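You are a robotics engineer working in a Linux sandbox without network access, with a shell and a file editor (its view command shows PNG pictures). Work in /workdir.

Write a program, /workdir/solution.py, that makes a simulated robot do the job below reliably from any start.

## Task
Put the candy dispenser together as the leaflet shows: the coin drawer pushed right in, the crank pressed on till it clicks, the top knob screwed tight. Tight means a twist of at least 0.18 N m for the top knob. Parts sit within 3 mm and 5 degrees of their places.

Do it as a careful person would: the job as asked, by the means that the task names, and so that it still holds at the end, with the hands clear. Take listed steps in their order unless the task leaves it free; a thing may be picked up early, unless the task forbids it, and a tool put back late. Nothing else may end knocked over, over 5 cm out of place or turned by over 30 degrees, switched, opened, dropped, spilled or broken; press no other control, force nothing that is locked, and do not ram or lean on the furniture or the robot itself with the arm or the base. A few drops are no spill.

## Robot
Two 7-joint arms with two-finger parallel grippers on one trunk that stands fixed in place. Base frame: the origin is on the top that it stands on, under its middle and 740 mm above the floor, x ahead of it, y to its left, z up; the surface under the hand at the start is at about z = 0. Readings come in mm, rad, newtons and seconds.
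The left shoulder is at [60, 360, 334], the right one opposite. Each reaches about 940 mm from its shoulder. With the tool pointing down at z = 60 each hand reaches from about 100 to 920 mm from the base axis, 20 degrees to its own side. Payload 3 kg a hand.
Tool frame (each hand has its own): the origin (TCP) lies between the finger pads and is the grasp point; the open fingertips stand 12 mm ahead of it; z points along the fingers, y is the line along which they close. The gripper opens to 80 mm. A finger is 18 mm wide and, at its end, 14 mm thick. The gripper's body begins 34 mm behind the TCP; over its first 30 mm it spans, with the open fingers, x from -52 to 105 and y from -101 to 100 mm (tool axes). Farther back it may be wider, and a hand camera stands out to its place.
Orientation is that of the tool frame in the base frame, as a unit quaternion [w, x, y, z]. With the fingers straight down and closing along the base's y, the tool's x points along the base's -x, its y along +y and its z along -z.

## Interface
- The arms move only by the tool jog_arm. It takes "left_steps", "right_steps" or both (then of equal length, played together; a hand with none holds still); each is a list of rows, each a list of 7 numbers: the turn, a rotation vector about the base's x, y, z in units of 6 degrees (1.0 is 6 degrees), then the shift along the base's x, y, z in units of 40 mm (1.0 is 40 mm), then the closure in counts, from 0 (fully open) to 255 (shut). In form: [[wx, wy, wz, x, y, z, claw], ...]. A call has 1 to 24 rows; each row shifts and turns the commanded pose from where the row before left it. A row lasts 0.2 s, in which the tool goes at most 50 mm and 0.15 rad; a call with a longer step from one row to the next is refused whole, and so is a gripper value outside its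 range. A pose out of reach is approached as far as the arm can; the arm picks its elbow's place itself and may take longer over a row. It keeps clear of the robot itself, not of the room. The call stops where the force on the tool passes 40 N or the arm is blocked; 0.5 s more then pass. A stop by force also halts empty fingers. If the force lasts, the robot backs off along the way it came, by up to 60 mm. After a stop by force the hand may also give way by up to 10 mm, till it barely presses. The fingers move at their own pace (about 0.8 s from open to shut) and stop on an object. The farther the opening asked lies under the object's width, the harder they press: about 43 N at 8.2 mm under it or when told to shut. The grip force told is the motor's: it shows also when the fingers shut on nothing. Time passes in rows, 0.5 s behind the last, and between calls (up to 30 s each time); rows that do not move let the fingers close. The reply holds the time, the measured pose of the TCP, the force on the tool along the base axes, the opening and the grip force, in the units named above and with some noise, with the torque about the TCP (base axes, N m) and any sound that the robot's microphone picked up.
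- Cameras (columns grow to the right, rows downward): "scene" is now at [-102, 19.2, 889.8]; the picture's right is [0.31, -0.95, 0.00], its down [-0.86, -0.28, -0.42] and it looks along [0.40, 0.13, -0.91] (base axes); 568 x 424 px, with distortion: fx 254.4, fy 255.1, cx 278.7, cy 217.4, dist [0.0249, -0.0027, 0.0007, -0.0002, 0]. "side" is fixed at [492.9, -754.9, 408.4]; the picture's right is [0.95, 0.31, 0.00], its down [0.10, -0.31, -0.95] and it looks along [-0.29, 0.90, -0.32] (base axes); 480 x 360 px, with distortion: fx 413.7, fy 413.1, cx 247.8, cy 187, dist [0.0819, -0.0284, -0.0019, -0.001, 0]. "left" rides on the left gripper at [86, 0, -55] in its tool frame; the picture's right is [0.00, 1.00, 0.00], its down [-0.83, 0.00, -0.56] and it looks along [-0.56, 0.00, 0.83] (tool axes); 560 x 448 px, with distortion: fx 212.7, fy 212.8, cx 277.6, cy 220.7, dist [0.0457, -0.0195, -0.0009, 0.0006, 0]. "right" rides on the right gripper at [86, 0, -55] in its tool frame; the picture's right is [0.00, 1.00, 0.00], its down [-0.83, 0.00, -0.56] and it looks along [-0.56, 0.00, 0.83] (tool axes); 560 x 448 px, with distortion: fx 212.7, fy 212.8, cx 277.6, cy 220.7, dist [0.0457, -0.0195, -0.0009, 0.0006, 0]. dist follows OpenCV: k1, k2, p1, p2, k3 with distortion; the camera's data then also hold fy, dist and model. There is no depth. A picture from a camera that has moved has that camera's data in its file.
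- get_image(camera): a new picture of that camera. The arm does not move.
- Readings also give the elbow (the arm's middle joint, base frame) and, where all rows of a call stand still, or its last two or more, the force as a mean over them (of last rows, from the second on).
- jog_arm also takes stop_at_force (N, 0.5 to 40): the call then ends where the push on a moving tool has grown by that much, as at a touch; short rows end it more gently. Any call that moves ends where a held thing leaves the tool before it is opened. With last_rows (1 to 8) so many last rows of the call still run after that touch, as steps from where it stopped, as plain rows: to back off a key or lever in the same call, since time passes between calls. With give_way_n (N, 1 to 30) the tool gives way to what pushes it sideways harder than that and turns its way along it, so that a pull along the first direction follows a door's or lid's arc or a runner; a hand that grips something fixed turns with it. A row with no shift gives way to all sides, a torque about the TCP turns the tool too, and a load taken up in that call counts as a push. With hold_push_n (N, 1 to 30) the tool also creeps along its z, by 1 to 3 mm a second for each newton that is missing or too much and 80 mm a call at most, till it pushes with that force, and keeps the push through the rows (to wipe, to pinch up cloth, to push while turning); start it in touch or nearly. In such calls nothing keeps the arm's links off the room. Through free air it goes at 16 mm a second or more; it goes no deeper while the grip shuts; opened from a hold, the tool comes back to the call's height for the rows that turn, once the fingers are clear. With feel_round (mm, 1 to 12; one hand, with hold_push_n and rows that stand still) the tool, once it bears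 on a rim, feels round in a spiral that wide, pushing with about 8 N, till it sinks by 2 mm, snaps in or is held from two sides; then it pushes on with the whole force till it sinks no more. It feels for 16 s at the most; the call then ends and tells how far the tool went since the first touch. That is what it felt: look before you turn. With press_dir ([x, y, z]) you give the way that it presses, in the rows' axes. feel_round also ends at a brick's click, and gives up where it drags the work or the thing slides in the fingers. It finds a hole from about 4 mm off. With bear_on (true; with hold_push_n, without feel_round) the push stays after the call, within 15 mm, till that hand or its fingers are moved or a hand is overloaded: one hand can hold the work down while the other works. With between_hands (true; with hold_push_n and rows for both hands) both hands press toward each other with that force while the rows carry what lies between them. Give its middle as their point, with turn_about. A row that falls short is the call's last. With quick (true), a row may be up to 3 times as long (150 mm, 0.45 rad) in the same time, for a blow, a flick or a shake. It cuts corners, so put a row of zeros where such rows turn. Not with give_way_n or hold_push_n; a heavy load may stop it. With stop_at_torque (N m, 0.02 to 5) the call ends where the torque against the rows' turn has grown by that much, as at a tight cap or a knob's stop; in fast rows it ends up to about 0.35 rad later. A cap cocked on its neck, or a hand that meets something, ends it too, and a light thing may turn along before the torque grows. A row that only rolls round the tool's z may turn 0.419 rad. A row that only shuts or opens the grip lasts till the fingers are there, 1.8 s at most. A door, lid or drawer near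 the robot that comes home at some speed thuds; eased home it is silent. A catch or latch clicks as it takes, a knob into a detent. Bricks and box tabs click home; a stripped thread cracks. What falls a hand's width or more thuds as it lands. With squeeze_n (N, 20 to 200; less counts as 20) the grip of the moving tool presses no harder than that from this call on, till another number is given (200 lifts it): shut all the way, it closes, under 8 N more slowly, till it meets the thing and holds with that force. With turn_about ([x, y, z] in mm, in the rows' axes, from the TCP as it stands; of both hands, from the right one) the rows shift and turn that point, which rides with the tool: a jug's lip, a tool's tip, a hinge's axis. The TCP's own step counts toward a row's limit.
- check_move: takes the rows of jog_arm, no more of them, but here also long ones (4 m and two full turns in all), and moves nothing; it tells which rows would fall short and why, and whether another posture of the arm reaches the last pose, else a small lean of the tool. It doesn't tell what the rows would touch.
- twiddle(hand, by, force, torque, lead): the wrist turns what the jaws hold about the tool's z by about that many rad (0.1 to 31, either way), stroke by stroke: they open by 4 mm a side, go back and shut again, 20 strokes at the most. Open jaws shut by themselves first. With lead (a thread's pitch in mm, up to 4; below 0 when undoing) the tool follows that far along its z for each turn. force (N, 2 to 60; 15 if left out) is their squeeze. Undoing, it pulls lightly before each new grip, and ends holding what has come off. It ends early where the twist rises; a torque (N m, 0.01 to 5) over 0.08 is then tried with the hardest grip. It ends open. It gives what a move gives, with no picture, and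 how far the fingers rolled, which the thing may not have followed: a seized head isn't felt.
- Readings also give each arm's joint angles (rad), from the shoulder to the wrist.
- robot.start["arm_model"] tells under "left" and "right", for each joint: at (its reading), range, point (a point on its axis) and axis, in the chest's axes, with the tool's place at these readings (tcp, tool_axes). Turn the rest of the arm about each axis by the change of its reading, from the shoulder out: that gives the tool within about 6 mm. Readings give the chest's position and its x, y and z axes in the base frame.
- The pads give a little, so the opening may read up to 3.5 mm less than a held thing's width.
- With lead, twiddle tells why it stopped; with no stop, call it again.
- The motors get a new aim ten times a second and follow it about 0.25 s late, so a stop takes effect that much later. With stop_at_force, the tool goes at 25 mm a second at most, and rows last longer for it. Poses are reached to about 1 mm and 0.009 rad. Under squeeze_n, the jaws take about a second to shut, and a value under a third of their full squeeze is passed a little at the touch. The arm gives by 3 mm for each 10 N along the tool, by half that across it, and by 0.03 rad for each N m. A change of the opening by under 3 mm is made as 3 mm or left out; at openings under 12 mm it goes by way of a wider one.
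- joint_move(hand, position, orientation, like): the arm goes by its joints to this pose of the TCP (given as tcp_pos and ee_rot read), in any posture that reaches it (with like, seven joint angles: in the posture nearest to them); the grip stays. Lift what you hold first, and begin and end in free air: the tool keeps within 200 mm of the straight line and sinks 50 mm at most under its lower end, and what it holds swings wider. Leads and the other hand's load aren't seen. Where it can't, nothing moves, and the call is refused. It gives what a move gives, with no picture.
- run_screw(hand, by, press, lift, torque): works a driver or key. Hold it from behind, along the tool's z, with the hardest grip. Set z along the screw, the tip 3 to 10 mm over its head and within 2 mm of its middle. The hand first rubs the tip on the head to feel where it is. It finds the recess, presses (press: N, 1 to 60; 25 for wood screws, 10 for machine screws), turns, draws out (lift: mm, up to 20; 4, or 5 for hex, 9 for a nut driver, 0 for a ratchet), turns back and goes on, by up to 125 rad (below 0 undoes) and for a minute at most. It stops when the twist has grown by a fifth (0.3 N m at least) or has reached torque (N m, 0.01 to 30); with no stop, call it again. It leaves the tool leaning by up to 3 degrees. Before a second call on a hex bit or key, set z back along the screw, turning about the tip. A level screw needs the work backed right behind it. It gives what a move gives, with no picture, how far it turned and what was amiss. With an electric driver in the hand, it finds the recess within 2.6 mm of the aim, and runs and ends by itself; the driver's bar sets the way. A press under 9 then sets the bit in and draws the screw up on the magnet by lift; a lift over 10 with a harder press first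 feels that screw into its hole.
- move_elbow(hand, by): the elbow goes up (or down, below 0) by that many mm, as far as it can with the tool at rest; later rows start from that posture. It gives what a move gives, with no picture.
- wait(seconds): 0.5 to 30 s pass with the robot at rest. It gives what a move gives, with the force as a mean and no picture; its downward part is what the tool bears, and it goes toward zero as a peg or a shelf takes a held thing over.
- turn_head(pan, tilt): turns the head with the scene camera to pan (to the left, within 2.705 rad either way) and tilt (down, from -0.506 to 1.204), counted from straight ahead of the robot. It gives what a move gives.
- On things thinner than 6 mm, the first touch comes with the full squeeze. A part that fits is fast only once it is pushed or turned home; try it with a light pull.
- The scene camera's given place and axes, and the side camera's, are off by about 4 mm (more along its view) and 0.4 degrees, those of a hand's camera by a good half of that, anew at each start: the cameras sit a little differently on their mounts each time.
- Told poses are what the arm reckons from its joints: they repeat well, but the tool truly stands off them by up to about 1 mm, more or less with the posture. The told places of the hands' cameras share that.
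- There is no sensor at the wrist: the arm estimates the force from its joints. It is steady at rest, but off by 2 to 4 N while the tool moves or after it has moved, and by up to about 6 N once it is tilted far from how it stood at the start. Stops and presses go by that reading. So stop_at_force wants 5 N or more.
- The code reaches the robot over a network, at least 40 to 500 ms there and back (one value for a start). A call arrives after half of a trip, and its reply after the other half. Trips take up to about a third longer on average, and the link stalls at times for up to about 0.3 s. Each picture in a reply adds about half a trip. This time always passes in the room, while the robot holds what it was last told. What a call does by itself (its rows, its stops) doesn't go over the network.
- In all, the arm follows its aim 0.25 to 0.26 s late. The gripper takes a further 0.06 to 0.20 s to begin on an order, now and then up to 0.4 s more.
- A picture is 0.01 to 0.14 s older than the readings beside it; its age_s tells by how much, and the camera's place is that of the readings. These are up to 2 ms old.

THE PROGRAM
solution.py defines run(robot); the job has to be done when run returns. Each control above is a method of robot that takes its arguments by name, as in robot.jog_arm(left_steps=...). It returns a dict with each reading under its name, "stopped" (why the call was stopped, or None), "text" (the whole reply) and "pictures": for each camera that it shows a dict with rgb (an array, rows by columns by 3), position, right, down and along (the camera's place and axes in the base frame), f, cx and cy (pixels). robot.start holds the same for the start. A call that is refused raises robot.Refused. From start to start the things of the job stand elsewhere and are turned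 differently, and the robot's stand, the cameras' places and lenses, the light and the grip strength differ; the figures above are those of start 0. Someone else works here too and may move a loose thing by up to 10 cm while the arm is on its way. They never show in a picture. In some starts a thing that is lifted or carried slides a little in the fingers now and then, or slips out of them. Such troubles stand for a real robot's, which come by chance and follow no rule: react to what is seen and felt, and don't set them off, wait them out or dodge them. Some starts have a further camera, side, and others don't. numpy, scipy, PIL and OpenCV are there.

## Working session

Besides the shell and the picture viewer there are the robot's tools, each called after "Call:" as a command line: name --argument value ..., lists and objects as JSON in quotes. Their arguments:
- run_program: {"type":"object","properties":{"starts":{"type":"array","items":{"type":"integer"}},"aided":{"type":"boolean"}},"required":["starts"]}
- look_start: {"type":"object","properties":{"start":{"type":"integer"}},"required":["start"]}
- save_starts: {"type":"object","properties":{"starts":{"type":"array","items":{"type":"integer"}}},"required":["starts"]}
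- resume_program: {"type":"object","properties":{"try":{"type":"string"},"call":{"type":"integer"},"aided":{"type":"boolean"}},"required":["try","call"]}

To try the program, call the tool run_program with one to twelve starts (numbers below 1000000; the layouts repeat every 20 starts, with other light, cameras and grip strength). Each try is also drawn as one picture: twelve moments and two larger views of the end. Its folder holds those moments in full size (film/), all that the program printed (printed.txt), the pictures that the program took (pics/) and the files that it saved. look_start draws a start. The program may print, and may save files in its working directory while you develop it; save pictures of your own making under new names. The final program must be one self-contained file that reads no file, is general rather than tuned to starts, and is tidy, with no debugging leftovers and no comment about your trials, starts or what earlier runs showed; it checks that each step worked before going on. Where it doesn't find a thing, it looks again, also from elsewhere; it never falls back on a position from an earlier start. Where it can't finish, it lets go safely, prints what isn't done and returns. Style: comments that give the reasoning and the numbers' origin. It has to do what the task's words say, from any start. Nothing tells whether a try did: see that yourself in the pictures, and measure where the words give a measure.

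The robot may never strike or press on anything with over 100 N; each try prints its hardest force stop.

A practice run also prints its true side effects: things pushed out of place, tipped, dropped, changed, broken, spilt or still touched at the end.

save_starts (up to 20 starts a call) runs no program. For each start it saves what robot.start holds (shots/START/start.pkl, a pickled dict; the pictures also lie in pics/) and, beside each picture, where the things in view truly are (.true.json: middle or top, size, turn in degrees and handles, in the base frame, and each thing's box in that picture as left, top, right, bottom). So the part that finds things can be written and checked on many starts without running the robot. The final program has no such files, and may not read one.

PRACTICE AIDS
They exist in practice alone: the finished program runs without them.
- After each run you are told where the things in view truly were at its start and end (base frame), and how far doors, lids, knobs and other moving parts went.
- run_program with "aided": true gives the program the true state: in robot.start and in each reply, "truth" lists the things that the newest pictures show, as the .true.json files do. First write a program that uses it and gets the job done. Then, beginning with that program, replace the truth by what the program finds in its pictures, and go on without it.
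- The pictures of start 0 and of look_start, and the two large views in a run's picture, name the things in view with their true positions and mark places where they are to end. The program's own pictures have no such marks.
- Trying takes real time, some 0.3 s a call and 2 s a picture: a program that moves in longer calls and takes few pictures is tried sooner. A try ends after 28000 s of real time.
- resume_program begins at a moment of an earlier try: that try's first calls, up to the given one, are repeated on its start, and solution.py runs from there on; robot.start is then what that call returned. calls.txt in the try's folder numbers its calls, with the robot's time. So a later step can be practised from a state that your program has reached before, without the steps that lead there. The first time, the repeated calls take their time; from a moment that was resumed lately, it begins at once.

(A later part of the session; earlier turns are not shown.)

```bash
cd /workdir && cat src/10_basics.py src/25_shapes.py src/27_finding.py
```

```text
import copy
import itertools
import math

import cv2
import numpy as np
from scipy.spatial.transform import Rotation

# Lengths are in mm, angles in rad, forces in N. A pose is a 4 x 4 matrix.

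DEG = math.pi / 180
UP = np.array([0.0, 0.0, 1.0])
HANDS = ("left", "right")


class Trouble(Exception):
    """A step did not work. The caller tries again, or gives up safely."""


def turn(vector):
    return Rotation.from_rotvec(vector).as_matrix()


def turn_vector(matrix):
    return Rotation.from_matrix(matrix).as_rotvec()


def spin(angle):
    """The turn about z."""
    return turn([0.0, 0.0, angle])


def pose(position=(0.0, 0.0, 0.0), rotation=None):
    result = np.eye(4)
    result[:3, 3] = position
    if rotation is not None:
        result[:3, :3] = rotation
    return result


def inverse(frame):
    return pose(-frame[:3, :3].T @ frame[:3, 3], frame[:3, :3].T)


def carry(frame, points):
    """Points given in `frame`, expressed in the frame that `frame` is given in."""
    return np.asarray(points, float) @ frame[:3, :3].T + frame[:3, 3]


def shifted(frame, shift):
    """The same orientation, moved by `shift` along the outer axes."""
    return pose(frame[:3, 3] + shift, frame[:3, :3])


def nudged(frame, change):
    """Moved by change[:3] and turned by change[3:], both along its own axes."""
    return frame @ pose(change[:3], turn(change[3:]))


def between(start, end, share):
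    """A pose on the straight way from `start` to `end`."""
    swing = turn_vector(end[:3, :3] @ start[:3, :3].T)
    return pose(start[:3, 3] + share * (end[:3, 3] - start[:3, 3]), turn(share * swing) @ start[:3, :3])


def apart(first, second):
    """The distance and the angle between two poses."""
    return (float(np.linalg.norm(first[:3, 3] - second[:3, 3])),
            float(np.linalg.norm(turn_vector(first[:3, :3].T @ second[:3, :3]))))


def unit(vectors):
    vectors = np.asarray(vectors, float)
    return vectors / np.maximum(np.linalg.norm(vectors, axis=-1, keepdims=True), 1e-9)


def level(angle):
    """The level unit vector with that bearing."""
    return np.array([math.cos(angle), math.sin(angle), 0.0])


def bearing(vector):
    return math.atan2(vector[1], vector[0])


def wrap(angle, period=2 * math.pi):
    return (angle + period / 2) % period - period / 2


def tilt_of(frame):
    """How far the frame's z leans from upright."""
    return math.acos(max(-1.0, min(1.0, frame[2, 2])))


def tool_pose(position, heading, lean=0.0):
    """A tool pose with the camera's side towards `heading` and the jaws closing level.

    With lean 0 the fingers point down. A positive lean swings them towards the
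    camera's side, which raises the camera till it looks down on them from above;
    a negative one lowers the camera till it looks at them from behind.
    """
    return pose(position, spin(heading) @ turn([0.0, -lean, 0.0]) @ np.diag([1.0, -1.0, -1.0]))


# ---------------------------------------------------------------------------
# The parts, as measured in close pictures
# ---------------------------------------------------------------------------

# The base's frame stands on the table under the rod, with x to its front. A round part's
# stands in the middle of its underside, the drawer's at the foot of the back of its front
# plate and the crank's in the mouth of its hub; in the last two, x points to the handle.

AHEAD, ASIDE = np.eye(3)[:2]
BODY = np.array([[-55.8, -56.0, 3.2], [56.0, 56.0, 99.6]])
ROD_TOP = 268.0
DRAWER_BOXES = (((-54.2, -29.0, 0.0), (0.0, 29.0, 18.0), 1.2),     # tray: corners and the edges' radius
                ((0.0, -33.9, 0.0), (3.0, 33.9, 22.0), 0.8),       # front plate
                ((1.0, -7.5, 0.4), (26.6, 7.5, 18.1), 1.9))        # handle
GLOBE_MIDDLE, GLOBE_RADIUS = 47.2 * UP, 61.1
CRANK_BAR = np.array([[14.5, -23.0, -6.4], [28.0, 23.0, 6.4]])
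ON_END = pose(rotation=turn([0.0, math.pi / 2, 0.0]))              # lays a shape's z along x


def opposite(colour):
    return tuple(-np.array(colour))


def beyond(edges, eye):
    """Points far behind the ground just outside the edges: an outline shows only where these do."""
    return edges.point + 1.5 * unit(edges.out) + 400.0 * unit(edges.point - eye)


def front_panel(x, half, bottom, top, colour):
    return panel([(x, -half, bottom), (x, half, bottom), (x, half, top), (x, -half, top)], AHEAD, colour)


def front_edges(eye, up):
    """The base's chrome plate with its coin slot, and the sides of the drawer's slot."""
    sides = [line((56.0, side * 30.0, 9.0), (56.0, side * 30.0, 26.0), AHEAD, side * ASIDE, DARK) for side in (-1, 1)]
    return join([front_panel(57.7, 30.0, 33.7, 94.1, opposite(RED)), front_panel(57.7, 13.0, 87.1, 90.0, DARK),
                 *sides]).facing(eye)


def rod_edges(eye, up, bottom=232.0):
    return shaft(bottom * UP, 265.0 * UP, 2.8, eye, ANY, step=1.5)


def square_edges(eye, up):
    """What is the same on all four sides of the base: its body, its collar and the rod."""
    body = rounded_box(*BODY, 7.4, eye, RED)
    collar = circle(52.9, 124.8, RED, crease=False).facing(eye) + shaft(103 * UP, 123 * UP, 52.9, eye, RED)
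    return join([body.only(~behind_drum(beyond(body, eye), eye, 53.0, 100.0, 125.0)),
                 collar.only(~behind_box(beyond(collar, eye), eye, *BODY)),
                 circle(40.1, 121.8, LIGHT, inner=True).facing(eye), shaft(140 * UP, 265 * UP, 2.8, eye, ANY, step=5.0)])


def base_edges(eye, up):
    return square_edges(eye, up) + front_edges(eye, up)


def drawer_edges(eye, up):
    """It is black, so only its outline shows."""
    parts = []
    for box in DRAWER_BOXES:
        edges = rounded_box(*box, eye, BLACK)
        ground = beyond(edges, eye)
        covered = [behind_box(ground, eye, *other[:2]) for other in DRAWER_BOXES if other is not box]
        parts.append(edges.only(~np.any(covered, 0)))
    return join(parts)


def crank_edges(eye, up):
    bar = sheen(box_outline(CRANK_BAR[0] + 3.2, CRANK_BAR[1] - 3.2, GREY, trim=0.0), 3.2, math.pi / 2, eye, up)
    bar = bar.only((np.abs(bar.point[:, 1]) > 10.0) | (bar.point[:, 0] > 17.5))
    hub = sheen(line(2 * AHEAD, 12.5 * AHEAD, -UP, ASIDE, GREY, crease=False, step=1.5), 9.0, 2 * math.pi, eye, up)
    rim = circle(9.0, 0.0, GREY, step=1.5).placed(ON_END)
    sight = unit(eye - rim.point)
    bright = 2 * np.maximum((rim.out * sight).sum(1), 0.0) * (rim.out @ up) > sight @ up + 0.05
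    hub += Edges(rim.point, rim.along, -AHEAD, GREY, rim.faces, True).only(bright)
    return bar + hub.only(~behind_box(hub.point, eye, CRANK_BAR[0] + 0.5, CRANK_BAR[1] - 0.5))


def spoked_edges(eye, colour, thickness, half_window, height):
    """A disc with three windows, the first of them along x, and a hub with a bore."""
    parts = [circle(39.5, thickness, colour, crease=False), circle(39.5, 0.0, colour, crease=False, top=False)]
    for middle in np.arange(3) * 120 * DEG:
        span = (middle - half_window + 0.05, middle + half_window - 0.05)
        parts.append(circle(34.8, thickness, colour, inner=True, span=span, step=2.0))
        for side in (-1, 1):
            spoke = level(middle + side * half_window)
            parts.append(line(13.0 * spoke + thickness * UP, 33.8 * spoke + thickness * UP,
                              UP, side * np.cross(spoke, UP), colour))
    disc = join(parts).facing(eye)
    hub = circle(10.9, height, LIGHT) + circle(3.2, height, LIGHT, inner=True)
    return disc.only(~behind_drum(disc.point, eye, 12.0, 0.0, height)) + hub.facing(eye)


def wheel_edges(eye, up):
    return spoked_edges(eye, LIGHT, 9.2, 27.5 * DEG, 21.8)


def guard_edges(eye, up):
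    return spoked_edges(eye, YELLOW, 2.4, 41.5 * DEG, 17.9)


def gasket_edges(eye, up):
    return join(circle(radius, z, DARK, crease=False, inner=radius < 45, top=z > 0)
                for radius in (40.9, 48.1) for z in (0.0, 9.4)).facing(eye)


def sphere_edges(eye, up):
    sphere = ball(GLOBE_MIDDLE, GLOBE_RADIUS, eye, DARK)
    return sphere.only((sphere.point[:, 2] > 12.0) & (sphere.point[:, 2] < 88.0))


def globe_edges(eye, up):
    """Clear plastic shows a dark outline, and pale rings where its neck and its foot are seen end on."""
    rings = [circle(radius, z, LIGHT, inner=inner)
             for radius, z, inner in ((32.8, 105.0, False), (30.4, 105.0, True), (43.9, 9.2, False), (37.0, 9.2, True))]
    return join([sphere_edges(eye, up), *rings])


GLOBE_COLLARS = join(circle(radius, z, colour, crease=False, inner=radius == radii[0], top=z == heights[1])
                     for radii, heights in (((30.4, 32.8), (98.5, 105.0)), ((37.0, 39.5), (0.0, 7.0)))
                     for radius in radii for z in heights for colour in (LIGHT, ANY))


def fallen_globe_edges(eye, up):
    """About the middle of its sphere. Seen from the side, its neck and its foot are faint and mostly pale bands."""
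    eye = eye + GLOBE_MIDDLE
    return (sphere_edges(eye, up) + GLOBE_COLLARS.facing(eye)).placed(pose(-GLOBE_MIDDLE))


def tipped_globe(place, heading, tilt):
    """The pose of the globe while it lies on its sphere with the neck towards `heading`, or stands on its neck."""
    height, tilt = (60.0, tilt) if tilt < 165 * DEG else (57.8, math.pi)
    return pose([*place[:2], height], spin(heading) @ turn(tilt * ASIDE)) @ pose(-GLOBE_MIDDLE)


def is_tipped(name, frame):
    return name == "globe" and tilt_of(frame) > 0.3


def ring_edges(eye, up):
    return (circle(40.7, 10.6, METAL) + circle(34.5, 11.0, METAL, inner=True)).facing(eye)


def dome_edges(eye, up):
    rim = circle(45.7, 5.6, RED)
    rim = rim.only(~behind_drum(rim.point, eye, 14.5, 0.0, 28.0) & ~behind_drum(rim.point, eye, 30.0, 0.0, 12.0))
    return (rim + circle(13.5, 28.0, ANY) + circle(3.35, 28.0, LIGHT, inner=True)).facing(eye)


def topped_edges(eye, up):
    """Once the dome is on, little else of the base shows from above."""
    seat = PARTS["dome"].seat
    return dome_edges(eye - seat[:3, 3], up).placed(seat)


def knob_edges(eye, up):
    return (circle(13.1, 21.6, METAL, step=1.5) + circle(13.1, 10.8, ANY, crease=False, top=False, step=1.5)
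            ).facing(eye) + shaft(11.8 * UP, 20.6 * UP, 13.1, eye, ANY, step=1.5)


def hoop_balls(radius, z, size):
    return [(*(radius * level(angle))[:2], z, size) for angle in np.arange(10) * 36 * DEG]


def spins(count):
    return [pose(rotation=spin(2 * math.pi * k / count)) for k in range(count)]


class Part:
    """`balls` cover it, `twins` are the turns that leave it the same, `seat` is its pose on the base."""

    def __init__(self, title, edges, balls, twins, seat):
        self.title, self.edges, self.twins, self.seat = title, edges, twins, seat
        self.balls = np.array(balls, float)


# In the order of the leaflet. It shows the wheel and the guard with a window to the side.
PARTS = {
    "drawer": Part("coin drawer", drawer_edges,
                   [(x, y, 9, 13) for x in (-45, -27, -8) for y in (-22, 0, 22)] + [(17, 0, 9, 12)],
                   spins(1), pose([56.4, 0.0, 9.0])),
    "crank": Part("crank", crank_edges, [(21, -16, 0, 10), (21, 0, 0, 10), (21, 16, 0, 10), (7, 0, 0, 11)],
                  [pose(), pose(rotation=turn(math.pi * AHEAD))], pose([58.0, 0.0, 72.0])),
    "wheel": Part("dispensing wheel", wheel_edges, hoop_balls(30, 5, 11) + [(0, 0, 11, 15)],
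                  spins(3), pose(100.0 * UP, spin(90 * DEG))),
    "guard": Part("guard plate", guard_edges, hoop_balls(30, 2, 11) + [(0, 0, 9, 14)],
                  spins(3), pose(122.0 * UP, spin(90 * DEG))),
    "gasket": Part("globe gasket", gasket_edges, hoop_balls(41, 5, 9), spins(24), pose(122.0 * UP)),
    "globe": Part("globe", globe_edges, [(*GLOBE_MIDDLE, GLOBE_RADIUS)], spins(24), pose(126.5 * UP)),
    "ring": Part("top ring", ring_edges, hoop_balls(35, 5, 8), spins(24), pose(224.5 * UP)),
    "dome": Part("dome", dome_edges, hoop_balls(34, 5, 12) + [(0, 0, 14, 18)], spins(24), pose(231.0 * UP)),
    "knob": Part("top knob", knob_edges, [(0, 0, 13, 16)], spins(24), pose(259.0 * UP)),
}


# ---------------------------------------------------------------------------
# Finding things: each has a pattern of colours that is slid over maps of the table
# ---------------------------------------------------------------------------

CELL = 3.0                                       # of the maps
WORKSPACE = np.array([[-60.0, -780.0], [720.0, 780.0]])


def ramp(value, low, high):
    return np.clip((value - low) / (high - low), 0.0, 1.0)


def table_colour(view, logs):
    """The table's own colour throughout the picture: its sheen makes it paler in places."""
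    ground = np.stack(np.meshgrid(np.arange(60, 620, 8), np.arange(-560, 561, 8), [0]), -1).reshape(-1, 3)
    pixels = view.pixels(ground)
    samples = view.sample(pixels[view.inside(pixels) & ~view.hidden(ground)][None], logs)[0]
    greenness = samples[:, 1] - samples[:, ::2].mean(1)
    usual = np.median(samples[greenness > 0.6 * np.percentile(greenness, 85)], 0)
    small = cv2.resize(logs, None, fx=1 / 8, fy=1 / 8, interpolation=cv2.INTER_AREA) - usual
    local = np.zeros_like(small)
    for _ in range(4):
        off = small - local
        like = (np.abs(off[..., ::2] - off[..., 1:2]).max(2) < 0.04) & (np.abs(off[..., 1]) < 0.4)
        weight = np.repeat(like[..., None], 3, 2).astype(np.float32)
        local = cv2.GaussianBlur(weight * small, (0, 0), 5.0) / (cv2.GaussianBlur(weight, (0, 0), 5.0) + 0.03)
    return usual + cv2.resize(local, logs.shape[1::-1])


def colour_kinds(view):
    """How well each pixel goes with each kind of surface, from 0 to 1.

    Light and colour cast differ, so colours are taken against the table's, in logarithms.
    """
    logs = np.log(view.smooth + 4.0)
    logs -= table_colour(view, logs)
    bright, redder, bluer = logs[..., 1], logs[..., 0] - logs[..., 1], logs[..., 2] - logs[..., 1]
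    red = ramp(redder, 0.5, 0.9)
    yellow = ramp(redder - bluer, 0.2, 0.45) * (1 - red) * ramp(bright, -0.8, -0.45)
    plain = (1 - red) * (1 - yellow)
    # Shadows darken the table but leave it green; where it is very dark or very bright, hue tells nothing.
    neutral = plain * np.max([ramp(redder + bluer, 0.08, 0.22), ramp(bright, 0.45, 0.7), ramp(-bright, 1.2, 1.6)], 0)
    return dict(red=red, yellow=yellow, table=plain - neutral, black=neutral * ramp(-bright, 0.05, 0.35),
                grey=neutral * ramp(bright, -0.8, -0.45), white=neutral * ramp(bright, -0.05, 0.25),
                haze=plain * ramp(bright, -0.8, -0.45) * ramp(bluer, 0.005, 0.07))


def hoops(*radii):
    return np.array([radius * level(angle)[:2] for radius in radii
                     for angle in np.linspace(0.0, 2 * math.pi, max(6, round(radius)), endpoint=False)])


def patch(x0, x1, y0, y1):
    return np.array([(x, y) for x in np.arange(x0, x1 + 0.1, CELL) for y in np.arange(y0, y1 + 0.1, CELL)])


def both_sides(points):
    return np.concatenate([points, points * [1.0, -1.0]])


def quarters(kind, z, points):
    """Clues that ask for the kind on every side: the edge of a large thing would satisfy half of a whole hoop."""
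    side = 2 * (points[:, 0] > 0) + (points[:, 1] > 0)
    return [(kind, z, points[side == k], True) for k in range(4)]


def spokes(first, half):
    return np.array([radius * level((first + third + side) * DEG)[:2]
                     for third in (0, 120, 240) for side in (-half, 0, half) for radius in (21, 27)])


class Pattern:
    """A way for a thing to lie. `rest` is its pose then, `turns` are the bearings that differ.

    Each clue gives a kind of surface, the height and the points at which it is looked for,
    and whether it must be there or must not.
    """

    def __init__(self, clues, turns=(0.0,), rest=None):
        self.clues, self.turns, self.rest = clues, np.array(turns) * DEG, pose() if rest is None else rest


ALL_ROUND = range(0, 360, 10)
PATTERNS = {   # the large ones first, since what is found hides what lies behind it
    "base": [Pattern([("red", 120, hoops(24, 38, 48), True), ("red", 120, hoops(70, 88), False)])],
    "leaflet": [Pattern([("white", 0, patch(-204, 204, -91, -82), True), ("table", 0, patch(-204, 204, -111, -102), True),
                         *(("table", 0, patch(side * 228 - 12, side * 228 + 12, -105, -90), True) for side in (-1, 1))],
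                        range(0, 360, 3))],
    "dome": [Pattern([("red", 8, hoops(20, 32, 42), True), ("table", 8, hoops(54, 60), True)])],
    "guard": [Pattern([("yellow", 0, hoops(37), True), ("yellow", 0, spokes(60, 9), True),
                       ("yellow", 0, np.concatenate([spokes(0, 28), hoops(47)]), False)], range(0, 120, 8))],
    "wheel": [Pattern([("white", 8, hoops(37), True), ("white", 8, spokes(60, 22), True),
                       ("white", 8, spokes(0, 14), False), ("table", 8, hoops(50), True)], range(0, 120, 8))],
    "gasket": [Pattern([("black", 8, hoops(44.5), True), ("table", 8, hoops(15, 30), True), ("table", 8, hoops(58), True)])],
    "drawer": [Pattern([("black", 16, patch(-51, 0, -26, 26), True), ("black", 16, patch(8, 23, -4.5, 4.5), True),
                        ("table", 16, both_sides(patch(12, 27, 16, 31)), True),
                        ("table", 16, np.concatenate([both_sides(patch(-51, -9, 37, 40)), patch(-65, -62, -27, 27)]), True)],
                       ALL_ROUND)],
    "ring": [Pattern([("grey", 8, hoops(37.6), True), ("table", 8, hoops(8, 16, 25), True), ("table", 8, hoops(50), True)])],
    "globe": [Pattern([*quarters("haze", 50, hoops(38, 46, 54)), ("table", 50, hoops(76, 86), True)])],
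    "knob": [Pattern([("grey", 22, hoops(3, 7, 10), True), *quarters("table", 22, hoops(20, 23, 27))])],
    "crank": [Pattern([("grey", 16, patch(6, 9, -19.5, 19.5), True), ("grey", 16, patch(-9, -3, -3, 3), True),
                       ("table", 16, both_sides(patch(-12, -6, 15, 24)), True), ("table", 16, patch(20, 23, -24, 24), True),
                       ("table", 16, both_sides(patch(0, 15, 31, 34)), True), ("table", 16, patch(-27, -21, -12, 12), True)],
                      ALL_ROUND, pose([-13.0, 0.0, 11.7], turn(11 * DEG * ASIDE))),   # it lies with its hub raised
              Pattern([("grey", 28, patch(-3, 3, -19.5, 19.5), True), ("grey", 28, both_sides(patch(-3, 3, 15, 21)), True),
                       *(("table", 28, patch(side * 15 - 1.5, side * 15 + 1.5, -24, 24), True) for side in (-1, 1)),
                       *(("table", 28, patch(-6, 6, side * 32 - 1.5, side * 32 + 1.5), True) for side in (-1, 1))],
                      range(0, 180, 10), pose(rotation=turn(-90 * DEG * ASIDE)))],    # or stands on its hub
}
# The base once its top is covered by the wheel, and once the dome is on.
STACKED = Pattern([("red", 120, hoops(50, 53), True), ("table", 120, hoops(15, 30, 42), False), ("red", 120, hoops(70, 88), False)])
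TOPPED = Pattern([("red", 238, hoops(20, 32, 42), True), ("red", 238, hoops(60, 70), False)])

# The score from which a find is trusted: between the best false and the worst true one in survey pictures.
CLEAR = dict(base=0.5, leaflet=0.45, dome=0.6, guard=0.45, wheel=0.58, gasket=0.5, drawer=0.55, ring=0.6,
             globe=0.25, knob=0.58, crank=0.58)


class Maps:
    """What the views show on level planes over a part of the table."""

    def __init__(self, views, bounds=WORKSPACE):
        self.views = views
        self.cells = np.stack(np.meshgrid(*(np.arange(low, high, CELL) for low, high in bounds.T), [0.0], indexing="ij"),
                              -1)[:, :, 0]
        self.kinds = [colour_kinds(view) for view in views]
        self.blocks, self.planes = [], {}

    def hide(self, blocks):
        """From now on, leave out what lies in or behind these blocks."""
        self.blocks += [(*row[:5], row[5] + 6.0, row[6]) for row in blocks]   # their places are not known better

    def plane(self, z):
        """For each view, the cells' pixels and how much it counts there: most where it looks straight down."""
        points = self.cells + z * UP
        sparse = points[1::3, 1::3]

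        def share(hidden):
            return cv2.resize(1.0 - hidden.reshape(sparse.shape[:2]).astype(np.float32), points.shape[1::-1])

        if z not in self.planes:
            pixels = [view.pixels(points) for view in self.views]
            self.planes[z] = pixels, [share(view.hidden(sparse.reshape(-1, 3), margin=3.0)) * view.inside(at)
                                      * unit(view.eye - points)[..., 2].astype(np.float32) ** 4
                                      for view, at in zip(self.views, pixels)], 0
        pixels, weights, done = self.planes[z]
        weights = [weight * share(behind_blocks(sparse.reshape(-1, 3), view.eye, self.blocks[done:]))
                   for view, weight in zip(self.views, weights)]
        self.planes[z] = pixels, weights, len(self.blocks)
        return pixels, weights

    def layer(self, kind, z):
        """The weighted sum of that kind over the views, and the sum of the weights."""
        pixels, weights = self.plane(z)
        return (sum(weight * view.sample(at, kinds[kind])
                    for view, kinds, at, weight in zip(self.views, self.kinds, pixels, weights)), sum(weights))

    def find(self, patterns, allowed):
        """The pose at which one of the patterns fits best among the allowed cells; its support is 1 at best."""
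        best = Fit(None, 0.0, 0)
        for pattern in patterns:
            layers = {(kind, z): self.layer(kind, z) for kind, z in {clue[:2] for clue in pattern.clues}}
            for angle in pattern.turns:
                score = allowed.astype(np.float32)
                for kind, z, points, wanted in pattern.clues:
                    offsets = np.round(points @ spin(angle)[:2, :2].T / CELL).astype(int)
                    half = np.abs(offsets).max(0)
                    kernel = np.zeros(2 * half + 1, np.float32)
                    np.add.at(kernel, tuple((offsets + half).T), 1.0 / len(offsets))
                    there, seen = (cv2.filter2D(image, -1, kernel, borderType=cv2.BORDER_CONSTANT)
                                   for image in layers[kind, z])
                    share = (there + 0.02 * (kind == "table")) / (seen + 0.03)   # what is not seen may well be table
                    score *= share if wanted else 1 - share
                cell = np.unravel_index(np.argmax(score), score.shape)
                if score[cell] > best.support:
                    best = Fit(pose(self.cells[cell], spin(angle)) @ pattern.rest, float(score[cell]), 0)
        return best

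    def table(self):
        """The corners of the table's top: the hull of the largest green patch."""
        there, seen = self.layer("table", 0)
        green = cv2.morphologyEx((there > 0.6 * seen + 0.02).astype(np.uint8), cv2.MORPH_OPEN, np.ones((9, 9), np.uint8))
        _, labels, stats, _ = cv2.connectedComponentsWithStats(green)
        patch_cells = self.cells[labels == 1 + np.argmax(stats[1:, cv2.CC_STAT_AREA])]
        return cv2.convexHull(patch_cells[:, :2].astype(np.float32))[:, 0]


def depth_within(corners, points):
    """How far inside a convex polygon the points are."""
    sides = unit(np.roll(corners, -1, 0) - corners)
    inward = sides[:, ::-1] * [-1.0, 1.0]
    return (points[..., :2] @ inward.T - (corners * inward).sum(1)).min(-1)
```

```bash
cd /workdir && cat src/30_arms.py src/40_motion.py
```

```text
# ---------------------------------------------------------------------------
# The arms' geometry and the room that they have
# ---------------------------------------------------------------------------

class Chain:
    """An arm's joints. Every method takes many postures at once."""

    # Balls that cover the links, measured in pictures of the arm: the joint at whose
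    # point they are anchored, their offsets along the axes of two joints, their radius.
    LINKS = (
        [(1, 1, side, 2, 0, 60) for side in (-72, 0, 72)]                  # shoulder
        + [(1, 2, out, 2, 0, 60) for out in (100, 190, 280)]               # upper arm
        + [(3, 3, side, 2, 0, 60) for side in (-55, 55)]                   # elbow
        + [(5, 4, -back, 5, 0, 60) for back in (380, 300, 220)]            # forearm
        + [(5, 4, -back, 5, side, size) for back, size in ((140, 42), (70, 46), (0, 54)) for side in (-72, 0, 72)]
        + [(6, 6, -back, 5, 0, 52) for back in (75, 120)])                 # wrist
    SHOULDER, UPPER, WRIST = slice(0, 3), slice(0, 11), slice(17, None)
    SIZES = np.array([link[-1] for link in LINKS], float)

    def __init__(self, start, hand):
        model = start["arm_model"][hand]
        chest = pose(start["chest position"], np.array(start["chest axes"], float).T)
        self.rest = np.array(model["at"], float)
        self.low, self.high = np.array(model["range"], float).T
        self.points = carry(chest, model["point"])
        self.axes = unit(np.array(model["axis"], float) @ chest[:3, :3].T)
        self.tool = chest @ pose(model["tcp"], Rotation.from_matrix(np.array(model["tool_axes"]).T).as_matrix())
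        self.sense = np.sign(self.axes[0, 2])   # the two arms count their rolling joints in opposite senses
        self.cross = np.array([[[0, -z, y], [z, 0, -x], [-y, x, 0]] for x, y, z in self.axes])

    def frames(self, joints):
        """The tool's poses, and a point and the direction of each joint's axis."""
        change = np.atleast_2d(joints) - self.rest
        count = len(change)
        rotation, shift = np.broadcast_to(np.eye(3), (count, 3, 3)), np.zeros((count, 3))
        points, axes = np.empty((count, 7, 3)), np.empty((count, 7, 3))
        for j, cross in enumerate(self.cross):
            points[:, j], axes[:, j] = rotation @ self.points[j] + shift, rotation @ self.axes[j]
            angle = change[:, j, None, None]
            rotation = rotation @ (np.eye(3) + np.sin(angle) * cross + (1 - np.cos(angle)) * (cross @ cross))
            shift = points[:, j] - rotation @ self.points[j]
        tools = np.zeros((count, 4, 4))
        tools[:, :3, :3], tools[:, :3, 3] = rotation @ self.tool[:3, :3], rotation @ self.tool[:3, 3] + shift
        tools[:, 3, 3] = 1.0
        return tools, points, axes

    def solve(self, goals, joints, rounds, ease=0.0):
        """Joints that reach the goals with the least motion, as jog_arm finds them.

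        Also gives what is left of the way and how freely the tool can move there.
        With `ease`, the spare freedom is used to keep the joints off their limits.
        """
        lever = 300.0   # mm that count as much as a radian
        for step in range(rounds + 1):
            tools, points, axes = self.frames(joints)
            swing = goals[..., :3, :3] @ tools[:, :3, :3].transpose(0, 2, 1)
            sine = (swing - swing.transpose(0, 2, 1))[:, [2, 0, 1], [1, 2, 0]] / 2
            angle = np.arctan2(np.linalg.norm(sine, axis=1), (np.trace(swing, axis1=1, axis2=2) - 1) / 2)
            error = np.concatenate([(goals[..., :3, 3] - tools[:, :3, 3]) / lever, angle[:, None] * unit(sine + 1e-8)], 1)
            size = np.linalg.norm(error, axis=1)
            columns = np.concatenate([np.cross(axes, tools[:, None, :3, 3] - points) / lever, axes], 2)
            square = columns.transpose(0, 2, 1) @ columns
            if step == rounds:
                return joints, size, np.sqrt(np.maximum(np.linalg.eigvalsh(square)[:, 0], 0.0))
            share = (2 * joints - self.low - self.high) / (self.high - self.low)
            drift = -ease * share ** 3 * (step < rounds - 4)
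            error = error * np.minimum(1.0, 0.5 / np.maximum(size, 1e-9))[:, None] - (drift[:, None] @ columns)[:, 0]
            move = (columns @ np.linalg.solve(square + 1e-3 * np.eye(6), error[..., None]))[..., 0]
            joints = np.clip(joints + move + drift, self.low, self.high)

    def balls(self, joints):
        _, points, axes = self.frames(joints)
        axes[:, ::2] *= self.sense
        return np.stack([points[:, anchor] + first * axes[:, i] + second * axes[:, j]
                         for anchor, i, first, j, second, _ in self.LINKS], 1)

    def seeds(self, position):
        """Postures to start a search from: the elbow up or to either side, the wrist every way."""
        towards = self.sense * bearing(position - self.points[1])
        return np.clip([[towards + elbow, 0.4, -elbow, 2.0, roll, bend, twist]
                        for elbow in (-0.9, 0.0, 0.9)
                        for roll, bend in ((0.0, 1.0), (1.6, 1.3), (-1.6, 1.3))
                        for twist in (-2.4, 0.8)], self.low, self.high)


def hand_balls(gap):
    """Balls that cover the hand (rows of x, y, z, radius in the tool frame); the first six are the fingers."""
    return np.array(
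        [(0, side * (gap / 2 + y), z, 10) for y, z in ((7, 2), (14, -12), (19, -27)) for side in (-1, 1)]
        + [(0, y, -52, 24) for y in np.linspace(-84, 84, 7)] + [(0, y, -80, 33) for y in np.linspace(-70, 70, 5)]
        + [(-40, -8, -56, 17), (-40, 8, -56, 17), (-38, 0, -84, 22)]      # the plate on its back
        + [(90, -9, -64, 21), (90, 9, -64, 21), (58, 0, -82, 24)]         # the camera on its bracket
        + [(0, 0, -135, 48), (58, 0, -142, 34), (-58, 0, -142, 34)], float)


def block(frame, half=(0.0, 0.0), radius=0.0, top=0.0, middle=(0.0, 0.0)):
    """An upright box with rounded corners that stands on the table: a row for `room_left`."""
    x, y, _ = carry(frame, [*middle, 0.0])
    return x, y, bearing(frame[:3, 0]), *half, radius, top


def room_left(centres, radii, blocks, enough=80.0):
    """The least distance from any of the balls (last axis but one) to any of the blocks, unless that is ample."""
    least = np.full(centres.shape[:-1], 1e3)
    xs, ys, lowest = centres[..., 0].copy(), centres[..., 1].copy(), centres[..., 2] - radii
    for x, y, angle, half_x, half_y, radius, top in blocks:
        reach = enough + np.max(radii) + radius + math.hypot(half_x, half_y)
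        near = np.nonzero((lowest < top + 60.0) & (np.abs(xs - x) < reach) & (np.abs(ys - y) < reach))
        cos, sin, east, north, above = math.cos(angle), math.sin(angle), xs[near] - x, ys[near] - y, centres[..., 2][near] - top
        long, wide = np.abs(cos * east + sin * north) - half_x, np.abs(cos * north - sin * east) - half_y
        beside = np.hypot(np.maximum(long, 0.0), np.maximum(wide, 0.0)) + np.minimum(np.maximum(long, wide), 0.0) - radius
        distance = np.hypot(np.maximum(beside, 0.0), np.maximum(above, 0.0)) + np.minimum(np.maximum(beside, above), 0.0)
        least[near] = np.minimum(least[near], distance)
    return (least - radii).min(-1)


def ball_gap(centres, radii, others, other_radii):
    """The least distance between two sets of balls."""
    square = ((centres ** 2).sum(-1)[..., :, None] + (others ** 2).sum(-1)[..., None, :]
              - 2 * centres @ np.swapaxes(others, -1, -2))
    return (np.sqrt(np.maximum(square, 0.0)) - radii[:, None] - other_radii).min((-1, -2))


def robot_blocks(chains):
    """The camera mast (foot, plate and the pole that leans back) and the arms' feet and columns."""
    origin = pose()
    blocks = [block(origin, radius=60, top=50), block(origin, (100, 35), 2, 112, (-25, 0))]
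    blocks += [block(origin, radius=32, top=z, middle=(25 - 0.21 * z, 0)) for z in (250, 400, 550, 700, 950)]
    for chain in chains:
        foot = pose(chain.points[0])
        blocks += [block(foot, radius=57, top=330), block(foot, (55, 75), 20, 60, (-80, 0))]
        blocks += [block(foot, (30, 0), radius, top, (-30, 0)) for radius, top in ((72, 45), (66, 90), (60, 140))]
    return blocks


def shunned_balls(chains):
    """What the robot keeps its hands out of round the arms' feet, as check_move tells it to about 2 mm."""
    feet = [chain.points[0] for chain in chains]
    balls = np.array([(foot[0] + ahead, foot[1] - inward * np.sign(foot[1]), z, radius) for foot in feet
                      for ahead, inward, z, radius in ((5, 6, 67, 97), (5, 6, 119, 93), (0, 0, 225, 86), (-79, -6, 71, 93))])
    return balls[:, :3], balls[:, 3]


def behind_blocks(points, eye, blocks):
    """Which of the points any of the blocks holds or hides from `eye`."""
    hidden = np.zeros(len(points), bool)
    for x, y, angle, half_x, half_y, radius, top in blocks:
        to_block = inverse(pose([x, y, 0.0], spin(angle)))
        local, source = carry(to_block, points), carry(to_block, eye)
        if half_x or half_y:
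            corner = np.array([half_x + radius, half_y + radius, top])
            hidden |= behind_box(local, source, -corner, corner)
        else:
            hidden |= behind_drum(local, source, radius, 0.0, top)
    return hidden


# ---------------------------------------------------------------------------
# Planning and making moves
# ---------------------------------------------------------------------------

SAFE_HEIGHT = 320.0   # nothing on the table, the finished dispenser included, is higher than 290 mm

# mm a row of 0.2 s. A touch at 10 mm/s jolts with up to 40 N, so nothing is met faster.
FAST, BRISK, SLOW, CREEP = 42.0, 24.0, 8.0, 1.5
NO_LOAD = np.zeros((0, 4))


def sample_ways(ways):
    """Poses along ways that have equally many corners: an array of ways by poses."""
    corners = np.array(ways)
    samples = [corners[:, 0]]
    for start, end in zip(corners.swapaxes(0, 1), corners.swapaxes(0, 1)[1:]):
        shift, swing = (end - start)[:, :3, 3], turn_vector(end[:, :3, :3] @ start[:, :3, :3].swapaxes(1, 2))
        count = math.ceil(max(np.linalg.norm(shift, axis=1).max() / 45.0, np.linalg.norm(swing, axis=1).max() / 0.3, 0.1))
        for share in np.arange(1, count + 1) / count:
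            samples.append(start.copy())
            samples[-1][:, :3, 3] += share * shift
            samples[-1][:, :3, :3] = turn(share * swing) @ start[:, :3, :3]
    return np.stack(samples, 1)


def place_balls(tools, balls):
    return tools[..., None, :3, 3] + balls[:, :3] @ np.swapaxes(tools[..., :3, :3], -1, -2)


def load_balls(name, frame):
    """The balls that cover a part at that pose."""
    balls = PARTS[name].balls
    return np.column_stack([carry(frame, balls[:, :3]), balls[:, 3]])


def overhead(tool, load=NO_LOAD):
    """The pose straight above at which the hand and its load clear everything on the table."""
    balls = np.concatenate([hand_balls(80.0), load])
    lowest = (carry(tool, balls[:, :3])[:, 2] - balls[:, 3]).min()
    return shifted(tool, max(SAFE_HEIGHT - lowest, 0.0) * UP)


class Plan:
    """A way for an arm, with the postures along it. `index` tells which of the ways offered it is."""

    def __init__(self, arm, index, way, path, cost):
        self.arm, self.index, self.way, self.path, self.cost = arm, index, way, path, cost
        self.grip = self.twin = self.goal = None   # what the way is for; set by whoever offered it


class Arm:
    def __init__(self, rig, name):
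        self.rig, self.name = rig, name
        self.chain = Chain(rig.reply, name)
        self.parkings = self.find_parkings()
        self.mount = MOUNT
        self.set_gap(self.gap)
        self.holds, self.held = None, None   # the name of what it holds, and that thing's pose in the tool frame
        self.width, self.came_from = 0.0, None   # the opening with which that was taken, and where it lay
        self.way_back = []                   # poses that lead back to free air, should a step fail
        self.barred = []                     # postures that the robot would not go to in the present step

    def reading(self, key):
        return np.array(self.rig.reply[f"{self.name}_{key}"], float)

    @property
    def tool(self):
        return pose(self.reading("tcp_pos"), Rotation.from_quat(np.roll(self.reading("ee_rot"), -1)).as_matrix())

    @property
    def joints(self):
        return self.reading("joint angles")

    @property
    def gap(self):
        return float(self.reading("finger_gap"))

    @property
    def force(self):
        return self.reading("wrist_force")

    @property
    def load(self):
        return load_balls(self.holds, self.held) if self.holds in PARTS else NO_LOAD

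    @property
    def aloft(self):
        return apart(self.tool, overhead(self.tool, self.load))[0] < 25.0

    @property
    def other(self):
        return next(arm for arm in self.rig.arms if arm is not self)

    def balls(self, joints=None):
        """The centres and radii of the balls that cover the arm, its hand and its load, in one posture or many."""
        joints = self.joints if joints is None else joints
        hand = np.concatenate([hand_balls(self.gap), self.load])
        centres = np.concatenate([self.chain.balls(joints), place_balls(self.chain.frames(joints)[0], hand)], 1)
        return centres.reshape(-1, 3), np.tile(np.concatenate([Chain.SIZES, hand[:, 3]]), len(centres))

    def room_from(self, postures, centres, radii):
        """For each of the postures, how far it is from these balls."""
        own, sizes = self.balls(postures)
        return ball_gap(own.reshape(len(postures), -1, 3), sizes[:len(sizes) // len(postures)], centres, radii)

    # The margins below allow for the coarse balls and for things being known to about 5 mm.

    def hand_room(self, tools, gap, load, blocks):
        """How much room the hand has at these poses."""
        hand = np.concatenate([hand_balls(gap), load])
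        centres = place_balls(tools, hand)
        margin = np.full(len(hand), 7.0)
        margin[:6] = margin[len(hand) - len(load):] = 3.0
        body = slice(6, len(hand) - len(load))
        over_table = (centres[..., body, 2] - hand[body, 3]).min(-1)
        return np.min([room_left(centres, hand[:, 3] + margin, blocks), 10.0 * over_table,
                       room_left(centres, hand[:, 3] + 3.0, self.rig.fixed)], 0)

    def berth(self, tools, gap):
        """How far the hand stays out of what the robot shuns. It gives the fingertips 5 mm more."""
        hand = hand_balls(gap)[:-3]
        return ball_gap(place_balls(tools, hand), hand[:, 3] + 5.0 * (np.arange(len(hand)) < 2), *self.rig.shunned)

    def link_room(self, joints, gap, load, blocks, other):
        """How much room the links have in these postures, and the hand against the links of both arms."""
        links, sizes = self.chain.balls(joints), Chain.SIZES
        hand = np.concatenate([hand_balls(gap), load])
        centres = place_balls(self.chain.frames(joints)[0], hand)
        moving, wrist = slice(Chain.SHOULDER.stop, None), Chain.WRIST
        return np.min([
            room_left(links[:, moving], sizes[moving] + 12.0, blocks),
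            room_left(links[:, 6:], sizes[6:] + 5.0, self.rig.fixed),
            (links[..., 2] - sizes).min(1) - 15.0,
            ball_gap(centres, hand[:, 3], links[:, Chain.UPPER], sizes[Chain.UPPER]) - 8.0,
            ball_gap(links[:, wrist], sizes[wrist], links[:, Chain.SHOULDER], sizes[Chain.SHOULDER]) - 5.0,
            ball_gap(np.concatenate([links, centres], 1), np.concatenate([sizes, hand[:, 3]]), *other) - 15.0], 0)

    def plans(self, ways, gap, load, blocks, other, tall=(), here=False):
        """Those of the ways that the arm can follow, the best first; with `here`, from its present posture.

        The whole arm keeps off `blocks` and the balls `other`; only the hand may come close to `tall`.
        """
        poses = sample_ways(ways)
        hand_room, berth = self.hand_room(poses, gap, load, blocks).min(1), self.berth(poses, gap).min(1)
        blocks = blocks + list(tall)
        open_ways = np.flatnonzero((hand_room >= 0) & (berth > -2.0))
        if not len(open_ways):
            return []
        seeds = [self.joints[None] if here else np.vstack([self.joints, self.chain.seeds(poses[k, -1, :3, 3])])
                 for k in open_ways]
        index = np.repeat(open_ways, [len(group) for group in seeds])
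        joints = np.concatenate(seeds)
        # The posture is chosen where the way is deepest, and followed back to the beginning.
        order = list(range(poses.shape[1]))
        if not here:
            deepest = int(np.argmin(poses[open_ways[0], :, 2, 3]))
            joints = self.chain.solve(poses[index, deepest], joints, 24, ease=0.15)[0]
            for step in order[deepest::-1]:
                joints = self.chain.solve(poses[index, step], joints, 2)[0]
        path, room = np.zeros((len(index), 0, 7)), hand_room[index]
        slack, freedom = np.full(len(index), 9.0), np.full(len(index), 9.0)
        for step in order:
            joints, error, free = self.chain.solve(poses[index, step], joints, 2)
            slack = np.minimum(slack, np.minimum(joints - self.chain.low, self.chain.high - joints).min(1))
            freedom = np.minimum(freedom, free)
            room = np.minimum(room, self.link_room(joints, gap, load, blocks, other))
            keep = (error < 0.01) & (slack > 0.06) & (freedom > 0.07) & (room >= 0)
            path = np.concatenate([path, joints[:, None]], 1)
            index, path, joints, slack, freedom, room = (
                item[keep] for item in (index, path, joints, slack, freedom, room))
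            if not len(index):
                return []
        cost = (2.0 * np.maximum(1 - room / 30.0, 0) ** 2 + 3.0 * np.maximum(1 - slack / 0.45, 0) ** 2
                + 3.0 * np.maximum(1 - freedom / 0.25, 0) ** 2 + 0.08 * np.linalg.norm(path[:, 0] - self.joints, axis=1)
                + np.maximum(10.0 - berth[index], 0.0) ** 2 / 20.0)
        found = []
        for k in np.argsort(cost):
            known = any(plan.index == index[k] and np.abs(plan.path[0] - path[k, 0]).max() < 0.6 for plan in found)
            if not known and not self.is_barred(path[k]):
                found.append(Plan(self, int(index[k]), ways[index[k]], path[k], float(cost[k])))
        return found

    def is_barred(self, path):
        return any(np.abs(path[-1] - joints).max() < 0.25 for joints in self.barred)

    def row(self, shift=(0.0, 0.0, 0.0), swing=(0.0, 0.0, 0.0)):
        return [*(np.array(swing) / (6 * DEG)).tolist(), *(np.array(shift) / 40.0).tolist(), self.claw]

    def rows(self, start, end, pace):
        shift, swing = end[:3, 3] - start[:3, 3], turn_vector(end[:3, :3] @ start[:3, :3].T)
        count = max(1, math.ceil(max(np.linalg.norm(shift) / pace,
                                     np.linalg.norm(swing) / min(0.14, max(pace / 250.0, 0.02)))))
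        return [self.row(shift / count, swing / count)] * count

    def jog(self, rows, **options):
        """Play the rows; tells why they were stopped, or None."""
        for first in range(0, len(rows), 24):
            self.rig.call("jog_arm", **{f"{self.name}_steps": rows[first:first + 24]}, **options)
            if self.rig.reply["stopped"]:
                break
        return self.rig.reply["stopped"]

    def follow(self, *goals, pace=FAST, rest=0, gently=0.0):
        """Go through the poses on straight lines, slowly for the first `gently` mm.

        `rest` rows at the end let the arm come to rest.
        """
        rows, start = [], self.tool
        if gently:
            start = between(start, goals[0], min(gently / max(apart(start, goals[0])[0], 1.0), 1.0))
            rows = self.rows(self.tool, start, SLOW)
        for goal in goals:
            rows += self.rows(start, goal, pace) + [self.row()]   # a still row keeps the corner from being cut
            start = goal
        stopped = self.jog(rows[:-1] + [self.row()] * rest)
        distance, angle = apart(self.tool, start)
        if stopped or distance > 12.0 or angle > 0.1:
            raise Trouble(f"the {self.name} hand did not get where it was sent")

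    def advance(self, goal, **options):
        """Go on to a pose, and remember the way back."""
        if apart(self.tool, goal)[0] > 5.0:
            self.way_back.insert(0, self.tool)
            self.follow(goal, **options)

    def settle(self, goal, pace=SLOW):
        """Go to a pose as exactly as the joints' friction allows."""
        self.follow(goal, pace=pace, rest=2)
        owed = np.zeros(3)   # the corrections that the hand has not followed
        for _ in range(3):
            if np.all(np.less(apart(self.tool, goal), (0.6, 0.006))):
                break
            self.follow(goal, pace=pace, rest=2)
            owed += (goal - self.tool)[:3, 3]
            if np.linalg.norm(owed) > 1.8:   # it bears on something, and would jump once that is gone
                self.jog([self.row(-owed)])
                break

    def feel(self, shift, force, pace):
        """Creep by `shift` till something is met; tells whether it was."""
        return bool(self.jog(self.rows(pose(), pose(shift), pace) + [self.row()], stop_at_force=force))

    def creep(self, goal, force=6.0, pace=CREEP):
        """Creep to a pose; gives how far short of it something was met, or 0.

        The force reading wavers by 4 N, so a touch counts only once it comes twice at the same place.
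        """
        short = math.inf
        for _ in range(5):
            if not self.feel(goal[:3, 3] - self.tool[:3, 3], force, pace):
                return 0.0
            before, short = short, apart(self.tool, goal)[0]
            if before - short < 1.0:
                break
        return short

    def set_gap(self, gap):
        """The opening to take on during the next move."""
        self.claw = float(np.clip(255.0 * (1 - gap / 80.0), 0.0, 255.0))

    def grip(self, gap):
        self.set_gap(gap)
        self.jog([self.row()])

    def seize(self, name, width):
        """Shut the jaws on a thing of that width; tells whether they did. The pads give by up to 3.5 mm."""
        self.grip(0.0)
        if max(width - 5.0, 1.5) < self.gap < width + 3.0:
            self.holds, self.width = name, self.gap
        return self.holds == name

    def relax(self, way):
        """Ease a push that way. The arm is springy, and would jump ahead as the jaws open."""
        self.jog([self.row()] * 4, hold_push_n=4.0, press_dir=way.tolist())

    def release(self):
        self.holds = None
        self.grip(self.gap + 18.0)

    def postures(self, goals):
        """The postures that the arm will pass when it follows these poses."""
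        path = [self.joints[None]]
        for goal in sample_ways([[self.tool, *goals]])[0]:
            path.append(self.chain.solve(goal, path[-1], 2)[0])
        return np.concatenate(path)

    def back_off(self):
        """Go back the way that the hand came, and up till it clears everything."""
        way = self.way_back + [overhead((self.way_back or [self.tool])[-1], self.load)]
        if max(apart(self.tool, stop)[0] for stop in way) > 5.0:
            self.rig.make_room(self, self.postures(way))
            legs = list(zip([self.tool, *way], way))
            try:
                self.follow(*way, gently=24.0)
            finally:   # should it stop on the way, what lies behind it is not gone again
                detours = [sum(apart(self.tool, end)[0] for end in leg) - apart(*leg)[0] for leg in legs]
                self.way_back = way[np.argmin(detours):]
        self.way_back = []

    def can_follow(self, goals):
        """Whether the robot itself expects to get along these poses."""
        poses = [self.tool, *goals]
        rows = [self.row(end[:3, 3] - start[:3, 3], turn_vector(end[:3, :3] @ start[:3, :3].T))
                for start, end in zip(poses, poses[1:])]
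        return "would fall short" not in self.rig.robot.check_move(**{f"{self.name}_steps": rows})["text"]

    def free_room(self, joints):
        """How much room the whole arm has in these postures."""
        tools, blocks = self.chain.frames(joints)[0], self.rig.blocks()
        return np.min([self.hand_room(tools, self.gap, self.load, blocks), self.berth(tools, self.gap) + 12.0,
                       self.link_room(joints, self.gap, self.load, blocks, self.other.balls())], 0)

    def routes(self, goal, count=120, spread=0.7):
        """Postures to pass on the way to `goal` such that the arm keeps well clear of everything, the best first."""
        start = self.joints
        random = np.random.default_rng(0).normal(size=(count, 7)) * np.linspace(0.0, spread, count)[:, None]
        vias = np.clip((start + goal) / 2 + random, self.chain.low + 0.2, self.chain.high - 0.2)
        share = np.linspace(0.0, 1.0, 14)[:, None]
        paths = np.concatenate([start + share * (vias[:, None] - start), goal + share[::-1] * (vias[:, None] - goal)], 1)
        room = self.free_room(paths.reshape(-1, 7)).reshape(len(vias), -1)
        tools = self.chain.frames(paths.reshape(-1, 7))[0][:, :3, 3].reshape(len(vias), -1, 3)
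        # Near its ends the way needs no more room than they have themselves.
        wanted = np.minimum(np.minimum(room[0, 0] + 150 * np.abs(paths - start).max(2),
                                       room[0, -1] + 150 * np.abs(paths - goal).max(2)) - 3.0, 22.0)
        ends = tools[0, [0, -1]]
        within = (tools > np.minimum(ends.min(0), [150, -650, 330]) - 40) & (tools < np.maximum(ends.max(0), [700, 650, 750]) + 40)
        length = np.linalg.norm(vias - start, axis=1) + np.linalg.norm(vias - goal, axis=1)
        good = np.flatnonzero((room >= wanted).all(1) & within.all((1, 2)))
        return [vias[k] if k else None for k in good[np.argsort(length[good])]]

    def swing(self, goal):
        """Go straight in the joints. joint_move allows only so much of an arc, and finds some postures only from near by."""
        tools = self.chain.frames(self.joints + np.linspace(0.0, 1.0, 11)[:, None] * (goal - self.joints))[0]
        places = tools[:, :3, 3]
        chord = places[0] + np.linspace(0.0, 1.0, 11)[:, None] * (places[-1] - places[0])
        halve = np.linalg.norm(places - chord, axis=1).max() > 150.0 or places[:, 2].min() < chord[:, 2].min() - 35.0
        try:
            if not halve:
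                self.rig.call("joint_move", hand=self.name, position=places[-1].tolist(), like=goal.tolist(),
                              orientation=np.roll(Rotation.from_matrix(tools[-1, :3, :3]).as_quat(), 1).tolist())
        except self.rig.robot.Refused:
            halve = np.abs(self.joints - goal).max() > 0.25
            if not halve:
                raise
        if halve:
            self.swing((self.joints + goal) / 2)
            self.swing(goal)
        elif self.rig.reply["stopped"] or np.abs(self.joints - goal).max() > 0.5:
            raise Trouble(f"the {self.name} arm did not get where it was sent")

    def travel(self, goal):
        """Go to a posture through free air; tells whether that was possible."""
        for attempt in range(4):
            if np.abs(self.joints - goal).max() < 0.02:
                return True
            routes = self.routes(goal) or self.routes(goal, 900, 1.1)
            if len(routes) <= attempt:
                return False
            try:
                if routes[attempt] is not None:
                    self.swing(routes[attempt])
                self.swing(goal)
                return True
            except self.rig.robot.Refused:
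                log("refused", self.name, self.joints, routes[attempt], goal, str(__import__("sys").exc_info()[1])[:200])  #DBG
                continue   # the robot's own check is stricter in places: take another route
        return False

    def find_parkings(self):
        """Postures that hold the hand high beside the work, with the shoulder turned every way."""
        side = np.sign(self.chain.points[0, 1])
        goal = tool_pose([290.0, side * 640.0, 470.0], -side * 130 * DEG)
        turns = np.linspace(-2.4, 2.4, 13)
        seeds = np.array([[first, -0.5 * math.cos(first + 0.9), -0.9 - first, 2.3, 0.0, 1.3, 0.0] for first in turns])
        joints, error, _ = self.chain.solve(goal, np.clip(seeds, self.chain.low, self.chain.high), 30)
        slack = np.minimum(joints - self.chain.low, self.chain.high - joints).min(1)
        return joints[(error < 0.01) & (slack > 0.2)]

    def look(self):
        view = View(self.rig.picture(self.name), self.tool @ self.mount, self.tool, self.gap)
        return view.past(np.column_stack(self.other.balls()))

    def past_load(self, view):
        """The view with what the hand holds counted as being in the way."""
        return view.past(load_balls(self.holds, view.tool @ self.held)) if self.holds in PARTS else view
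```

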